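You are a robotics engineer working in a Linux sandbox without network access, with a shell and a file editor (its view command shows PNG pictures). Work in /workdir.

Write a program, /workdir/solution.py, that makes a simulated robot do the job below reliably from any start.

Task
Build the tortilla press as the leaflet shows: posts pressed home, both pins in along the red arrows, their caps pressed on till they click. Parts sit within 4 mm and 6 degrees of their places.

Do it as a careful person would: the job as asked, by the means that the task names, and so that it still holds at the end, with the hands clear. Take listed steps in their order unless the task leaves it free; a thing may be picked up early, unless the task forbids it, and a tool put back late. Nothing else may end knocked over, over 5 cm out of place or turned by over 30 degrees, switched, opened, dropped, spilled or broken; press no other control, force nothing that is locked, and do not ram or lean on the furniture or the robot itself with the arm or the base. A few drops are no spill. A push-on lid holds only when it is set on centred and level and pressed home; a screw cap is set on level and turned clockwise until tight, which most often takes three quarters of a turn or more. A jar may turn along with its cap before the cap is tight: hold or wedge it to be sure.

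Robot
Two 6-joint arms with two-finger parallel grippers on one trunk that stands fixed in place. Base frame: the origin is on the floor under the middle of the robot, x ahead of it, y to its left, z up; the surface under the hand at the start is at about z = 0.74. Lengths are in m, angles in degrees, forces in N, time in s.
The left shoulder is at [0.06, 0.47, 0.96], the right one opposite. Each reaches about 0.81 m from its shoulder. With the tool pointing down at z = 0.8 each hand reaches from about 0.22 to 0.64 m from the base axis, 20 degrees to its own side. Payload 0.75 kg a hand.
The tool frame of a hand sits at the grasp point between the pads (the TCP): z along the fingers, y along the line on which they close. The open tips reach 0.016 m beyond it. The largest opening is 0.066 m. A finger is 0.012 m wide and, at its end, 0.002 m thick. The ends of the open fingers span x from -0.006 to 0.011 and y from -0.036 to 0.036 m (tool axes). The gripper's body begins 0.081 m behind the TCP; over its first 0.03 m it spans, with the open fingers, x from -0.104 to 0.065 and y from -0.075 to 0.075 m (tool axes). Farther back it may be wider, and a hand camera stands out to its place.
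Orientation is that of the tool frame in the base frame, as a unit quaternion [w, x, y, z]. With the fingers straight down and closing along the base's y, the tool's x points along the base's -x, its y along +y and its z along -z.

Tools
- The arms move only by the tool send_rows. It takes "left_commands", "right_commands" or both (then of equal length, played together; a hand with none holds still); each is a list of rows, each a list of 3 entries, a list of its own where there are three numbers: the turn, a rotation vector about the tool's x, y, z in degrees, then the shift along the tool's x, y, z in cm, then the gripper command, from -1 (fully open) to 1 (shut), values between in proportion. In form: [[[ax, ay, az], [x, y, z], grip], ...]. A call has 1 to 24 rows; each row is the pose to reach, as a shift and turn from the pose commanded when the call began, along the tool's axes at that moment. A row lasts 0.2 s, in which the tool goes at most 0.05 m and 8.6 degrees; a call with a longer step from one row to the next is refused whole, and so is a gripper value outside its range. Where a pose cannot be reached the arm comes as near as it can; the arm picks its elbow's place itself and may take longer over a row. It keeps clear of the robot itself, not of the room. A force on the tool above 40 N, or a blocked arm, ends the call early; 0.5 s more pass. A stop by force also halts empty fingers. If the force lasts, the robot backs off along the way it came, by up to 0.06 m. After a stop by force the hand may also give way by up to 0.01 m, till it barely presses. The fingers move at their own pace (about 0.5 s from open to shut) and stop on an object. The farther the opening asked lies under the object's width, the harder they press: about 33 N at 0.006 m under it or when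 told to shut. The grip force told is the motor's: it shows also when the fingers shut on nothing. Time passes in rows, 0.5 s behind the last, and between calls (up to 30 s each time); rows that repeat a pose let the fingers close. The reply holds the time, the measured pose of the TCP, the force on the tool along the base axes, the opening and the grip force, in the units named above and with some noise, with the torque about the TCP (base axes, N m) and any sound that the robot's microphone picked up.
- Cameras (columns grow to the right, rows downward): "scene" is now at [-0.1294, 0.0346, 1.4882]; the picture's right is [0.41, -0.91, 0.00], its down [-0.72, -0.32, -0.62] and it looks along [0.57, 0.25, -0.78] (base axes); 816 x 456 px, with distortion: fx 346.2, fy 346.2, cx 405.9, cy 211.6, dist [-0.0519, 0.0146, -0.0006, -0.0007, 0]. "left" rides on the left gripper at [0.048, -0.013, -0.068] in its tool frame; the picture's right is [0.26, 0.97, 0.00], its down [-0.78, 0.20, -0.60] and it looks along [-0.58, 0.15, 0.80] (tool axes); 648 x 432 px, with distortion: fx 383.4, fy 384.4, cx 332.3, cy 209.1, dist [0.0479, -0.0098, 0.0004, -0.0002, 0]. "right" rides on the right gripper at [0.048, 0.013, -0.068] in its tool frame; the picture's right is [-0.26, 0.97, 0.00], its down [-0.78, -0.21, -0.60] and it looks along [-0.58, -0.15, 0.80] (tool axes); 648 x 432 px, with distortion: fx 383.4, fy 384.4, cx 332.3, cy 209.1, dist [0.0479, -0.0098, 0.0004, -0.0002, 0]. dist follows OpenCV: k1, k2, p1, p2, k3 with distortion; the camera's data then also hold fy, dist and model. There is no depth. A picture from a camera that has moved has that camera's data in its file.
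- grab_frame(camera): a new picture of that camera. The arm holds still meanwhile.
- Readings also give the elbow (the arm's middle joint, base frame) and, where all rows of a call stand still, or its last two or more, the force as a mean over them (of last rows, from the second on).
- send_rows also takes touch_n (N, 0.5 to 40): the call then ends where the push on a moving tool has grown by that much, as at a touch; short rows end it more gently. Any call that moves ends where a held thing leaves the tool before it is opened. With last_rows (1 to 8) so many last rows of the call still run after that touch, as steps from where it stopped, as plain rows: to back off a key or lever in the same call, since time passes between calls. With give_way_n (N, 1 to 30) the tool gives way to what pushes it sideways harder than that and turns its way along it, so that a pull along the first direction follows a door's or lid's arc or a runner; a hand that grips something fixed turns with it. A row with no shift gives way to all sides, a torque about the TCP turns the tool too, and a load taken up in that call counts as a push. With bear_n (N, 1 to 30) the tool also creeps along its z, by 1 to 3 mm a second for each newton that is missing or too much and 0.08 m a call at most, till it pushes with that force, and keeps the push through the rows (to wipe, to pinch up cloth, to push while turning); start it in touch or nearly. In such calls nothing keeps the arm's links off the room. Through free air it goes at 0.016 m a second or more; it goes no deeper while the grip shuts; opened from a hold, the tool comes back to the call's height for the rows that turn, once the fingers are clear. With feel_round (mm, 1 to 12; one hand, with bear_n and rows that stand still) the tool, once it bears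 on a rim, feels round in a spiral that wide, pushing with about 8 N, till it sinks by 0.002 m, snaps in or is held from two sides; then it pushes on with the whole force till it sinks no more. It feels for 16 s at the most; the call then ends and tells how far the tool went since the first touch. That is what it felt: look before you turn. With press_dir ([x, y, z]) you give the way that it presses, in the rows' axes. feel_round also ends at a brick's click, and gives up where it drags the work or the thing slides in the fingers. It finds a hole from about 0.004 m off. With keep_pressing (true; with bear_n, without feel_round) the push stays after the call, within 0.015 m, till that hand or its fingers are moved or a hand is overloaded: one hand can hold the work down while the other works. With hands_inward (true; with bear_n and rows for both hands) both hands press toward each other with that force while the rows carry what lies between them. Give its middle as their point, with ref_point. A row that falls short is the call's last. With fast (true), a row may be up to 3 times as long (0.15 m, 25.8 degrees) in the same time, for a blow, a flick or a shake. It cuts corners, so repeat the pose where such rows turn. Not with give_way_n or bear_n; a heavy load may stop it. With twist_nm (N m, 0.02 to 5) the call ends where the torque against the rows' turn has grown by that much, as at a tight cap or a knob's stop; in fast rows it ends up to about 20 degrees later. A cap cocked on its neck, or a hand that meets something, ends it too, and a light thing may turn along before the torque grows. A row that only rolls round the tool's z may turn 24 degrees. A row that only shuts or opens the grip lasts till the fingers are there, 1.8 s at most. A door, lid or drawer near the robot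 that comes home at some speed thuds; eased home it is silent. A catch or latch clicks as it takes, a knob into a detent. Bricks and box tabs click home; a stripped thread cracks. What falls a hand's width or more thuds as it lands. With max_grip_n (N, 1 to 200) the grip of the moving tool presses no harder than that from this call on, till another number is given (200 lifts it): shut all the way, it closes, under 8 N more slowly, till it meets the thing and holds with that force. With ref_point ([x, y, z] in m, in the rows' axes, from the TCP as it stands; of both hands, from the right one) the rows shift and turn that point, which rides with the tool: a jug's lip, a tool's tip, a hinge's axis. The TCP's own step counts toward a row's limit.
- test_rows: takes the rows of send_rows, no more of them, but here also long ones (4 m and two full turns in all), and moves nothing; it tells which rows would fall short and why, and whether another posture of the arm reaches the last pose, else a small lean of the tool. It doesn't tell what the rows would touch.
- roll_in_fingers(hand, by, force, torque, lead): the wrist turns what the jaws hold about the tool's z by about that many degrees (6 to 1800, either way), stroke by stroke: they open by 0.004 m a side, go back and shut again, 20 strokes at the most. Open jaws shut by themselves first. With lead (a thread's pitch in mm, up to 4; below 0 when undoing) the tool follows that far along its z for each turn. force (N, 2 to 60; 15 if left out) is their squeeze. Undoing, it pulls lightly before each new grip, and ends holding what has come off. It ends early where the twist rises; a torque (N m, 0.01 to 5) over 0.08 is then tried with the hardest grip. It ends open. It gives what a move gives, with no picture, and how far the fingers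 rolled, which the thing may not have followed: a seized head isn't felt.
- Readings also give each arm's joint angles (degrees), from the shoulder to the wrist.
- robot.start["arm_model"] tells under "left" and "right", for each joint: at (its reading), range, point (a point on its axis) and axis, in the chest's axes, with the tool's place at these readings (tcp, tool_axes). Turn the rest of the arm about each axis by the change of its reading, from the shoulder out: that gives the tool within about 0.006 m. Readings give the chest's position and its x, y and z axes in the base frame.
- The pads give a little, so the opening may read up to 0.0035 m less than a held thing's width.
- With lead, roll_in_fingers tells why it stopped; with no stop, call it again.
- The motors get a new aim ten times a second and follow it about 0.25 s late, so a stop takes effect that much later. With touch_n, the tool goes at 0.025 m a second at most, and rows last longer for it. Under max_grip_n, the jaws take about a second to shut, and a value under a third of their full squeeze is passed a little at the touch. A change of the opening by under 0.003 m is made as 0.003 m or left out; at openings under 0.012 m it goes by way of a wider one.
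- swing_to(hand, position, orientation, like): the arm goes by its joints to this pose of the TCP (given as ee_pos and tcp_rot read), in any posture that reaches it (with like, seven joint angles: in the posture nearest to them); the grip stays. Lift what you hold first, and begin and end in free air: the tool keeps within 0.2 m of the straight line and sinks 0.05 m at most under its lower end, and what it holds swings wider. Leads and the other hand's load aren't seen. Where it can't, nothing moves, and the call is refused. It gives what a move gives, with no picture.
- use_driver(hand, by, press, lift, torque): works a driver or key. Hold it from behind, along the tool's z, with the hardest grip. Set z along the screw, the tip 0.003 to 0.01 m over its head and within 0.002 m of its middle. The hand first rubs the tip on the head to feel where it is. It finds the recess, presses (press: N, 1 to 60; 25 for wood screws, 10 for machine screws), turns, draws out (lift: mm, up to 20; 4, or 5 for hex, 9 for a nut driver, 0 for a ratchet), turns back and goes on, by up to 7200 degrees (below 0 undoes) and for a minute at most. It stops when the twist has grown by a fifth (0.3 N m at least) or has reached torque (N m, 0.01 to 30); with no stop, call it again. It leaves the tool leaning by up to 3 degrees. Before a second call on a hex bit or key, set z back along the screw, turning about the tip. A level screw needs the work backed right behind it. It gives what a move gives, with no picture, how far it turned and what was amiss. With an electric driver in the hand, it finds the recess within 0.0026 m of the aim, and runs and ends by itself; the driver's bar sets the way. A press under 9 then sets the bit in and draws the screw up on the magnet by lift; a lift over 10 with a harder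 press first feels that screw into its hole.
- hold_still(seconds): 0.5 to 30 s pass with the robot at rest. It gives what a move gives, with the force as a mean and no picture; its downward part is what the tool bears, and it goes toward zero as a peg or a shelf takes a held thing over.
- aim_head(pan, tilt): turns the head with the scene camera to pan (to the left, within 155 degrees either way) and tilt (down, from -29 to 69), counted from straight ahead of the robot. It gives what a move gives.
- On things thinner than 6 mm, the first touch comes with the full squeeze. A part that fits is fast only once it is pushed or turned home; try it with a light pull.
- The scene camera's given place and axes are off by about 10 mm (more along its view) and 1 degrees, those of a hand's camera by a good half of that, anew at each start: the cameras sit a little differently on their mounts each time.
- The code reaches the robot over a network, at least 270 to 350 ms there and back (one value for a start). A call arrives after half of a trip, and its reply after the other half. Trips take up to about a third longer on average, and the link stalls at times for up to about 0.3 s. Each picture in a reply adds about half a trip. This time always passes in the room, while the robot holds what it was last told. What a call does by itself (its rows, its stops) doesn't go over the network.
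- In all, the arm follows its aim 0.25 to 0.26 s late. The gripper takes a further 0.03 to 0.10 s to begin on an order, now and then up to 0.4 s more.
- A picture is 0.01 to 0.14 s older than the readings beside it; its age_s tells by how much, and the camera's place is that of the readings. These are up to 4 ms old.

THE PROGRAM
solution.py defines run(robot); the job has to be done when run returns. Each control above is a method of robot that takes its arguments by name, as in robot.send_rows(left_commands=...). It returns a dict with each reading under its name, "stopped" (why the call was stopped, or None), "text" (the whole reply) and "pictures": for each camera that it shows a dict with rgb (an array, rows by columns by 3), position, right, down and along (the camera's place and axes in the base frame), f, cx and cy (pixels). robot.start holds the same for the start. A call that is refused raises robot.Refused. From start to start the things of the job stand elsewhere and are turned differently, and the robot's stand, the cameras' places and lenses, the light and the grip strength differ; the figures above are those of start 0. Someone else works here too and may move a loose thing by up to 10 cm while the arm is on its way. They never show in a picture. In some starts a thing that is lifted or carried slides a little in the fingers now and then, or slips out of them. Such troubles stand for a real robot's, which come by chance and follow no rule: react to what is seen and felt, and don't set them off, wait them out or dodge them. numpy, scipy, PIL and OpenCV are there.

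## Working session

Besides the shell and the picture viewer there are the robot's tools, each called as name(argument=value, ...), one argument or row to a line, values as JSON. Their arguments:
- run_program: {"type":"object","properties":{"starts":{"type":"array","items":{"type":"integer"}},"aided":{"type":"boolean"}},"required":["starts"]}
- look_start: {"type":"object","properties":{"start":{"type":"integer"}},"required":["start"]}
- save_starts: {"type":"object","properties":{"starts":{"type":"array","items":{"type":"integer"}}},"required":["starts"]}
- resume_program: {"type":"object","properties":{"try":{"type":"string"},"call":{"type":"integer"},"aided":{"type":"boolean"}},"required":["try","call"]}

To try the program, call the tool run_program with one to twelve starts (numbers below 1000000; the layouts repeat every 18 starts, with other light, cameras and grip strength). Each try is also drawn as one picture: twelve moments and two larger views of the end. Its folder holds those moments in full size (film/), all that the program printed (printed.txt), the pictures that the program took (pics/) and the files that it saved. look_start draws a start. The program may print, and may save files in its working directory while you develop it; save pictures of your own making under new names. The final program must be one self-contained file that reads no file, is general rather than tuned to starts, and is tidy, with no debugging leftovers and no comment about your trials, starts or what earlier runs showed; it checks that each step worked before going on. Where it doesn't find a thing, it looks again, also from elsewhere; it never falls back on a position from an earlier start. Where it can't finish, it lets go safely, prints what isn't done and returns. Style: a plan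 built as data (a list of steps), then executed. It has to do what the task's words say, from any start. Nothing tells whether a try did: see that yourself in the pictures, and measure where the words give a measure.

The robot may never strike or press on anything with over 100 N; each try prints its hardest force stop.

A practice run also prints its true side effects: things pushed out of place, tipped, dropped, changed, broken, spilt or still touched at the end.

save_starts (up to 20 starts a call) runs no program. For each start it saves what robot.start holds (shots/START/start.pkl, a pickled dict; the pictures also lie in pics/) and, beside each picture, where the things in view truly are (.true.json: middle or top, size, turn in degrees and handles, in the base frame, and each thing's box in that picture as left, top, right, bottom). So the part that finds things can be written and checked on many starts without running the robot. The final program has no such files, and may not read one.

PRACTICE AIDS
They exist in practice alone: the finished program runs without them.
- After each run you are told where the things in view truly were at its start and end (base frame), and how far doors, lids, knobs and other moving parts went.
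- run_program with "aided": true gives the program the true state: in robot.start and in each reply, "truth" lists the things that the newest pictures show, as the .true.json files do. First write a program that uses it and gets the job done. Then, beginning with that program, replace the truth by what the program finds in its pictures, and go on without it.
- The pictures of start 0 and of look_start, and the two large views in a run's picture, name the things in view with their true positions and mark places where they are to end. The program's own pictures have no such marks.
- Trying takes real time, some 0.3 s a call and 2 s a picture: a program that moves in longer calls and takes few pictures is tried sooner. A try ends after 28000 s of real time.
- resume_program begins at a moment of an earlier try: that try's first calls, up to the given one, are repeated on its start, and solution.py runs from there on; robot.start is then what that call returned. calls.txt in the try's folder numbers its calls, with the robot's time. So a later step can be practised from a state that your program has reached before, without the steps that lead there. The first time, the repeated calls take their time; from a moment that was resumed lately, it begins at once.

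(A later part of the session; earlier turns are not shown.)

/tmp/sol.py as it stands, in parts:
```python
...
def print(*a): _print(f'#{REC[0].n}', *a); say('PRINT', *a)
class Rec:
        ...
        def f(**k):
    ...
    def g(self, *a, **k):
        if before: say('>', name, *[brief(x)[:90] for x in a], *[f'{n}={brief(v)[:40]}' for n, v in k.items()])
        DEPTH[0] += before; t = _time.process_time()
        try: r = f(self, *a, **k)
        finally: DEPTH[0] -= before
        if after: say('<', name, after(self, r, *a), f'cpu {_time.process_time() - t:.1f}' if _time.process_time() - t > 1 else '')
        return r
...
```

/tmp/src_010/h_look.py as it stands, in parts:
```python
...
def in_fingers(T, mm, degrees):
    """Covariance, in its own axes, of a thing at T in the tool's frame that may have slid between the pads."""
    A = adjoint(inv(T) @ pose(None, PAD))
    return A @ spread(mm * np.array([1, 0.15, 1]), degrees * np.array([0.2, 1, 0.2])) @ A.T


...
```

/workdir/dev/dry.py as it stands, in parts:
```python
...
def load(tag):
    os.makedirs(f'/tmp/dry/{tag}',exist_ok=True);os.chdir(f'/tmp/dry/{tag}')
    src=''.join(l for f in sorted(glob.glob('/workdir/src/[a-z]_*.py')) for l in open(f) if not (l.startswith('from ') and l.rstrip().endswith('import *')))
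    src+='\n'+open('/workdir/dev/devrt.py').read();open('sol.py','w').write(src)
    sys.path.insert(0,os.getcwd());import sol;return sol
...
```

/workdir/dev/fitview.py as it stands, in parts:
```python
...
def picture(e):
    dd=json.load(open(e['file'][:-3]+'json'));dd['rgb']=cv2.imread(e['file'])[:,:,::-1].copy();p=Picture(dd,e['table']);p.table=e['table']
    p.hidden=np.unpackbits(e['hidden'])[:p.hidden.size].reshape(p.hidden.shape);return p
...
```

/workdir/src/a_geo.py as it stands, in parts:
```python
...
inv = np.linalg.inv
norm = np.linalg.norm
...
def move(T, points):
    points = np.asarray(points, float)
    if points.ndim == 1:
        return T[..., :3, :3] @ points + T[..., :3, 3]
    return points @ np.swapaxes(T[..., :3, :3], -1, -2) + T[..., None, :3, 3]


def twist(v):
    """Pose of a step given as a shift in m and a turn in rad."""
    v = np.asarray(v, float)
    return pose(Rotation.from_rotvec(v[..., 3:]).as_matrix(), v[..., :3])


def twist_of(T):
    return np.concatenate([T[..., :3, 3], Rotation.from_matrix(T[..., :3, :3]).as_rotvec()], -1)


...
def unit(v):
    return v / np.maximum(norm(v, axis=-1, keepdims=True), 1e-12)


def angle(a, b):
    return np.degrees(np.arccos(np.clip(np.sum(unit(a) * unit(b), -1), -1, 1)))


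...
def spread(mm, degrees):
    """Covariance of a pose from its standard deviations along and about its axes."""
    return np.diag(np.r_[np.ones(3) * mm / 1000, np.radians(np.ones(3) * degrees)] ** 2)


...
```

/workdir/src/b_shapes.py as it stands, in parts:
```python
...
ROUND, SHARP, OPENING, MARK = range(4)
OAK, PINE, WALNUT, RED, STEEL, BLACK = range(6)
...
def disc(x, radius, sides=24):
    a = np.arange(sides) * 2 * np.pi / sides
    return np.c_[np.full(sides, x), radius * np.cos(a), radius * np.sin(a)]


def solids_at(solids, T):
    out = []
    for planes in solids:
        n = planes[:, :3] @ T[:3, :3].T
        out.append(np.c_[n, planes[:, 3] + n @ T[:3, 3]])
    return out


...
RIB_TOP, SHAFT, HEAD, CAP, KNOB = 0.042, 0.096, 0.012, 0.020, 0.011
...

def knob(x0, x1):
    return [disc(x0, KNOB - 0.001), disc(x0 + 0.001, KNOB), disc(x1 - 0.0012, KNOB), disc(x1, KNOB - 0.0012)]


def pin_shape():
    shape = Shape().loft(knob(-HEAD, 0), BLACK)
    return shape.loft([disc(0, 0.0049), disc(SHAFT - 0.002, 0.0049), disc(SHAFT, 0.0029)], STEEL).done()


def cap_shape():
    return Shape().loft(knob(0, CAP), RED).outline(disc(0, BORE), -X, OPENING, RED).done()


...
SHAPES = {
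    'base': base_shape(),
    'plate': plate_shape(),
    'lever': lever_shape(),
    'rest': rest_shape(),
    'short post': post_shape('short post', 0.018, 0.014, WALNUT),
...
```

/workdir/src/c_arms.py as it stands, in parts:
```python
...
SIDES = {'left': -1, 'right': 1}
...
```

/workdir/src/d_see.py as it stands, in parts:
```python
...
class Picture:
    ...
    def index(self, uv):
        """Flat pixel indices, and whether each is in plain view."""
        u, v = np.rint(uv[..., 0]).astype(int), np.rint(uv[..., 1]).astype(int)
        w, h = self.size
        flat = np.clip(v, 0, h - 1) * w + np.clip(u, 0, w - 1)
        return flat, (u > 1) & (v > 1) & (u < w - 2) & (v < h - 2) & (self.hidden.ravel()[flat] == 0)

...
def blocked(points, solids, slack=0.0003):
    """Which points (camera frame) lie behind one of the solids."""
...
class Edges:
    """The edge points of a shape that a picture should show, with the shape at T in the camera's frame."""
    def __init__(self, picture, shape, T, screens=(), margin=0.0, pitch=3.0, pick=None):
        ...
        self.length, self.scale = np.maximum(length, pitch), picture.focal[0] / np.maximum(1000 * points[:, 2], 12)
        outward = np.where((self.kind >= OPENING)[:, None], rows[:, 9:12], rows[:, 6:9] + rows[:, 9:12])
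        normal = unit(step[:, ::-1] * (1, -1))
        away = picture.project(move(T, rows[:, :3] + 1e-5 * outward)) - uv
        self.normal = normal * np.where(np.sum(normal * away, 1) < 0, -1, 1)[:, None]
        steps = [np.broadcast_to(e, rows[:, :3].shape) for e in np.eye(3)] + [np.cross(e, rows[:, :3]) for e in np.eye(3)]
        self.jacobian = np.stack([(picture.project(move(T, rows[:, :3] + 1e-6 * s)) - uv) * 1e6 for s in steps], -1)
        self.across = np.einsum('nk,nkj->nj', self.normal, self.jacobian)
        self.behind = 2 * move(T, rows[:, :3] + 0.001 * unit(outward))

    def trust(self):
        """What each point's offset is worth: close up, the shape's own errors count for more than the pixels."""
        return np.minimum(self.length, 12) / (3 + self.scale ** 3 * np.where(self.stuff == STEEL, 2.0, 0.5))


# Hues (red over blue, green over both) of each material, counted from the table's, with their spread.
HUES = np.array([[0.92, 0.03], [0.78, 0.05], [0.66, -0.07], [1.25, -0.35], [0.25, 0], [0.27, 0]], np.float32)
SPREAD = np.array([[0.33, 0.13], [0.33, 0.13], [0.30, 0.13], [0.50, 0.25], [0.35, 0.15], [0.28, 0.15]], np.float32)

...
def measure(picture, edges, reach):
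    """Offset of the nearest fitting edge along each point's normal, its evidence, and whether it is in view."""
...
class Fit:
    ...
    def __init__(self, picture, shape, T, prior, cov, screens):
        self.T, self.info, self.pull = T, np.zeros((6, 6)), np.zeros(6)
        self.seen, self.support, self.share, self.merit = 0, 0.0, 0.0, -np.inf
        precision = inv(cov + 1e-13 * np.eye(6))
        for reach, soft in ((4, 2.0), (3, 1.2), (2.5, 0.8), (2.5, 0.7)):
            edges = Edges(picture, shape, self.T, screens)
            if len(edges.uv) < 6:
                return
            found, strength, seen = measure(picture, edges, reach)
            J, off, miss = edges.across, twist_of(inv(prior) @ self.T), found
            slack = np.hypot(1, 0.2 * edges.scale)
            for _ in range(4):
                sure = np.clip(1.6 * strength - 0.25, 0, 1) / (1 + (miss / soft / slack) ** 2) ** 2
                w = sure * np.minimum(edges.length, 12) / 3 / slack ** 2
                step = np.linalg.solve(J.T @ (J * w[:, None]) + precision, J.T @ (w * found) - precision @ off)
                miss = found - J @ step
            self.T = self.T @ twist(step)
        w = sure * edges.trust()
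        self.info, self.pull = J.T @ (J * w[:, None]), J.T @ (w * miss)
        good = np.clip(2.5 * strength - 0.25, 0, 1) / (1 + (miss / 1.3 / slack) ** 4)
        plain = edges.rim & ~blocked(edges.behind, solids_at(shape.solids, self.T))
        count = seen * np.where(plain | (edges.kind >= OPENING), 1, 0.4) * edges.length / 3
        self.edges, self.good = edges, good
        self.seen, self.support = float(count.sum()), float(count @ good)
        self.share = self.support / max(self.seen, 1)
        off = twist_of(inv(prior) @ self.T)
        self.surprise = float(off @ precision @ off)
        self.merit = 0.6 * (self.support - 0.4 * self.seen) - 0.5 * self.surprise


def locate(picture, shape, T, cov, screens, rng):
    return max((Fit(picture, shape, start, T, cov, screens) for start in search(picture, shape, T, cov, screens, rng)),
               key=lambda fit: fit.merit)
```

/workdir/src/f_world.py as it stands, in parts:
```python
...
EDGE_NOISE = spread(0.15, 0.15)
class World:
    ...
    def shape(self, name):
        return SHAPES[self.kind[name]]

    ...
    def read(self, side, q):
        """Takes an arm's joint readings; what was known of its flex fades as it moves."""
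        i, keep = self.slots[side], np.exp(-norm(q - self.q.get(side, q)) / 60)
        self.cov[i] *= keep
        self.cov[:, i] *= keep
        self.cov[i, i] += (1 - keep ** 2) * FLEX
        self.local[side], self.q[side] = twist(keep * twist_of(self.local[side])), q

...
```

```bash
cd /workdir; cat > dev/ed.py <<'E'
def sub(f,a,b,n=1):
    p='/workdir/src/'+f;s=open(p).read();assert s.count(a)>=1,(f,a);assert n==0 or s.count(a)==n,(f,a,s.count(a));open(p,'w').write(s.replace(a,b))
def cut(f,a,z,b):
    """replace from a up to (not including) z"""
    p='/workdir/src/'+f;s=open(p).read();assert s.count(a)==1,(f,a,s.count(a));i=s.index(a);j=s.index(z,i+len(a)) if z else len(s);open(p,'w').write(s[:i]+b+s[j:])
E
python3 - <<'E'
import sys; sys.path.insert(0,'/workdir/dev')
from ed import *
sub('b_shapes.py','''def knob(x0, x1):
    return [disc(x0, KNOB - 0.001), disc(x0 + 0.001, KNOB), disc(x1 - 0.0012, KNOB), disc(x1, KNOB - 0.0012)]
''','''def knob(x0, x1, bevel0, bevel1):
    return [disc(x0, KNOB - bevel0), disc(x0 + bevel0, KNOB), disc(x1 - bevel1, KNOB), disc(x1, KNOB - bevel1)]
''')
sub('b_shapes.py','knob(-HEAD, 0)','knob(-HEAD, 0, 0.0016, 0.0006)')
sub('b_shapes.py','knob(0, CAP)','knob(0, CAP, 0.0006, 0.0016)')
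cut('d_see.py','''        self.behind = 2 * move''','''

# Hues (red''','''        self.behind = 2 * move(T, rows[:, :3] + 0.001 * unit(outward))
        # An outline may look a little wide or narrow; that of a steel shaft, which mirrors what is round it, much more so.
        steel, along = self.stuff == STEEL, rows[:, 0] / SHAFT
        self.swelling = self.scale[:, None] * np.c_[0.15 * (self.rim & ~steel), 0.5 * steel * along, 0.5 * steel * (1 - along)]

    def trust(self):
        """What each point's offset is worth: close up, the shape's own errors count for more than the pixels."""
        return np.minimum(self.length, 12) / (3 + self.scale ** 3 * np.where(self.stuff == STEEL, 1.5, 0.4))
''')
cut('d_see.py','''        precision = inv(cov + 1e-13''','''

def locate(''','''        precision, size = np.eye(9), np.zeros(3)
        precision[:6, :6] = inv(cov + 1e-13 * np.eye(6))
        for reach, soft in ((4, 2.0), (3, 1.2), (2.5, 0.8), (2.5, 0.7)):
            edges = Edges(picture, shape, self.T, screens)
            if len(edges.uv) < 6:
                return
            edges.uv += (edges.swelling @ size)[:, None] * edges.normal
            found, strength, seen = measure(picture, edges, reach)
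            J, off = np.c_[edges.across, edges.swelling], np.r_[twist_of(inv(prior) @ self.T), size]
            miss, slack = found, np.hypot(1, 0.2 * edges.scale)
            for _ in range(4):
                sure = np.clip(1.6 * strength - 0.25, 0, 1) / (1 + (miss / soft / slack) ** 2) ** 2
                w = sure * np.minimum(edges.length, 12) / 3 / slack ** 2
                step = np.linalg.solve(J.T @ (J * w[:, None]) + precision, J.T @ (w * found) - precision @ off)
                miss = found - J @ step
            self.T, size = self.T @ twist(step[:6]), size + step[6:]
        w = sure * edges.trust()
        info, pull = J.T @ (J * w[:, None]), J.T @ (w * miss)
        by_size = info[:6, 6:] @ inv(info[6:, 6:] + np.eye(3))
        self.info, self.pull = info[:6, :6] - by_size @ info[6:, :6], pull[:6] - by_size @ (pull[6:] - size)
        good = np.clip(2.5 * strength - 0.25, 0, 1) / (1 + (miss / 1.3 / slack) ** 4)
        plain = edges.rim & ~blocked(edges.behind, solids_at(shape.solids, self.T))
        count = seen * np.where(plain | (edges.kind >= OPENING), 1, 0.4) * edges.length / 3
        self.edges, self.good, self.size = edges, good, size
        self.seen, self.support = float(count.sum()), float(count @ good)
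        self.share = self.support / max(self.seen, 1)
        off = twist_of(inv(prior) @ self.T)
        self.surprise = float(off @ precision[:6, :6] @ off)
        self.merit = 0.6 * (self.support - 0.4 * self.seen) - 0.5 * (self.surprise + size @ size)
''')
E
cat > /tmp/seq.py <<'E'
import sys; sys.path.insert(0,'/workdir/dev')
from fitview import *
np.set_printoptions(suppress=True,precision=1,linewidth=160)
sizes=[];errs=[]
for run,a,b in (('010_start27',322,460),('010_start27',673,740),('010_start23',347,400),('010_start23',608,640)):
  D=pickle.load(open(f'/tmp/rp/{run}.pkl','rb'));row=[];loc=None;rng=np.random.default_rng(0)
  for e in D:
    if e['kind']!='pin' or e['parent'] not in SIDES or not a<e['n']<b: continue
    if loc is None: loc=e['local'];C=in_fingers(loc,1,1.3)+spread(.3,.3)
    own=e['camera']==e['parent'];p=picture(e)
    if not own: C=C+in_fingers(loc,.4,.7)
    rel=spread(.3,.15) if own else spread(.6,.3)
    T=e['hand']@loc;cov=C+rel+spread(.4,.3);f=locate(p,SHAPES['pin'],T,cov,e['screens'],rng);tag=''
    if f.seen<14: continue
    if f.share<.8 or f.surprise>15:
        m=in_fingers(loc,6,12);g=locate(p,SHAPES['pin'],T,cov+m,e['screens'],rng);gain=g.merit-f.merit
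        if gain>3: tag=f'g{gain:.0f}'
        if gain>(3 if f.share<.55 else 10+.03*g.seen) and g.share>.7 and g.seen>24: f=g;C=C+m;tag+='W'
    if f.share>.55:
        S=inv(np.eye(6)+f.info@(rel+EDGE_NOISE));info=S@f.info;pull=S@(f.info@twist_of(inv(T)@f.T)+f.pull)
        C=inv(inv(C)+info);loc=loc@twist(C@pull);sizes.append(f.size)
    else: tag+='F'
    W=e['cam']@e['hand']@loc;c=move(W,(.042,0,0));ts=[x for x in e['truth'] or [] if 'pin' in x['name'] and norm(x['centre']-c)<.02]
    if ts: d=angle(W[:3,0],Z)-ts[0]['tilt'];errs.append(d);row.append(f"{e['n']}{'' if own else 'o'}:{d:.0f}({f.share*100:.0f}{tag})")
  print(run,' '.join(row))
print(np.mean(sizes,0),np.std(sizes,0),np.sqrt(np.mean(np.square(errs))))
E
OMP_NUM_THREADS=1 python3 /tmp/seq.py
```

```text
010_start27 323:-0(90) 326:-0(89) 330o:-1(80g3) 331:-1(86) 338o:-1(82) 339:-0(90) 346o:1(82) 347:1(88) 349o:1(84) 350:1(82) 357o:1(90) 358:1(88) 360o:-0(83) 361:0(86) 368o:0(84) 369:0(83) 371o:1(79) 372:1(80g10) 374o:0(87) 375:0(82) 378o:0(92) 379:0(84) 382o:1(82) 383:1(80) 385o:0(82) 386:0(80g7) 390o:-0(87) 391:-0(79) 398o:-0(84) 399:-0(82) 403o:0(91) 404:0(82) 406o:0(92) 407:0(82) 410o:-0(87) 411:-0(80g5) 417o:-0(95) 418:-0(80) 423o:0(91) 424:0(81) 426o:0(91) 427:0(80) 434o:-0(79g8) 435:-0(87) 437o:-0(92) 438:-0(86) 442o:1(88) 443:1(84) 448:0(78g4) 452o:0(94) 453:0(86)
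010_start27 674:6(87) 677:4(83) 681o:-0(91g9W) 682:-0(78) 684o:-0(92) 685:0(72) 689o:-1(91) 690:-0(74) 697o:3(60g8) 698:3(71g5) 700o:3(64g7) 701:3(68g6) 704o:3(70g6) 705:3(77) 708o:2(65g8) 709:2(76) 716o:-1(90g8W) 717:-0(75) 719o:-0(93) 720:-0(76) 727o:-0(90) 728:-0(75) 735o:4(64g7) 736:3(76) 738o:2(78g8) 739:1(79)
010_start23 348:-2(100) 353:0(99) 357o:-2(86) 358:-2(99) 361o:-2(89) 362:-2(93) 365o:0(73g7) 366:0(99) 368o:1(90) 369:1(96) 376o:0(81) 377:0(94) 381o:0(87) 382:1(95) 385o:3(84) 386:3(96) 388o:3(89) 389:3(97) 394o:3(84) 395:3(94) 397o:3(91) 398:3(94)
010_start23 609:-1(81) 614:-1(77) 618o:-0(85) 619:0(82) 626o:0(90) 627:0(79) 633o:0(85) 634:0(82)
[ 0.3 -0.3 -0.1] [0.6 0.7 0.6] 1.5678129838674697
```

```bash
cd /workdir; sed -i 's/in_fingers(loc,1,1.3)/in_fingers(loc,1.5,3)/; s/in_fingers(loc,.4,.7)/in_fingers(loc,.6,1.2)/; s/10+.03\*g.seen/3+.07*g.seen/' /tmp/seq.py; OMP_NUM_THREADS=1 python3 /tmp/seq.py
```

```text
010_start27 323:-0(90) 326:-0(89) 330o:-1(80) 331:-1(86) 338o:-1(81) 339:-0(90) 346o:1(88) 347:1(83) 349o:1(85) 350:1(84) 357o:1(91) 358:1(88) 360o:0(84) 361:-0(87) 368o:-0(85) 369:-0(83) 371o:1(81) 372:0(82) 374o:0(87) 375:0(79g4) 378o:0(92) 379:0(84) 382o:0(81) 383:0(81) 385o:-0(80) 386:-0(80g7) 390o:-0(87) 391:-0(77g3) 398o:-1(84) 399:-0(82) 403o:0(90) 404:0(83) 406o:0(92) 407:0(82) 410o:-0(87) 411:-0(80g6) 417o:-0(95) 418:-0(80) 423o:0(91) 424:0(81) 426o:0(92) 427:0(80) 434o:-0(82) 435:-0(86) 437o:-0(95) 438:-0(86) 442o:1(87) 443:1(86) 448:-0(79g4) 452o:0(94) 453:0(86)
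010_start27 674:2(98) 677:1(86) 681o:-0(91g7W) 682:0(78g3) 684o:-0(92) 685:0(72) 689o:-1(91) 690:-0(74g3) 697o:-1(96g10W) 698:0(64g4) 700o:0(93) 701:0(66g12) 704o:-0(91) 705:0(77) 708o:-0(92) 709:0(75) 716o:1(90) 717:0(75) 719o:-0(92) 720:0(76) 727o:-0(90) 728:0(75) 735o:2(90) 736:1(78) 738o:1(95) 739:1(79)
010_start23 348:-2(100) 353:1(99) 357o:-3(86) 358:-2(99) 361o:-3(89) 362:-3(93) 365o:1(73) 366:1(99) 368o:1(89) 369:1(96) 376o:1(82) 377:1(94) 381o:1(87) 382:1(95) 385o:3(86) 386:3(96) 388o:3(90) 389:3(97) 394o:3(81) 395:3(94) 397o:4(91) 398:4(97)
010_start23 609:-1(80) 614:-0(76) 618o:0(85) 619:0(83) 626o:0(88) 627:0(79) 633o:0(85) 634:0(82)
[ 0.3 -0.3 -0.1] [0.7 0.6 0.6] 1.1311286421270406
```

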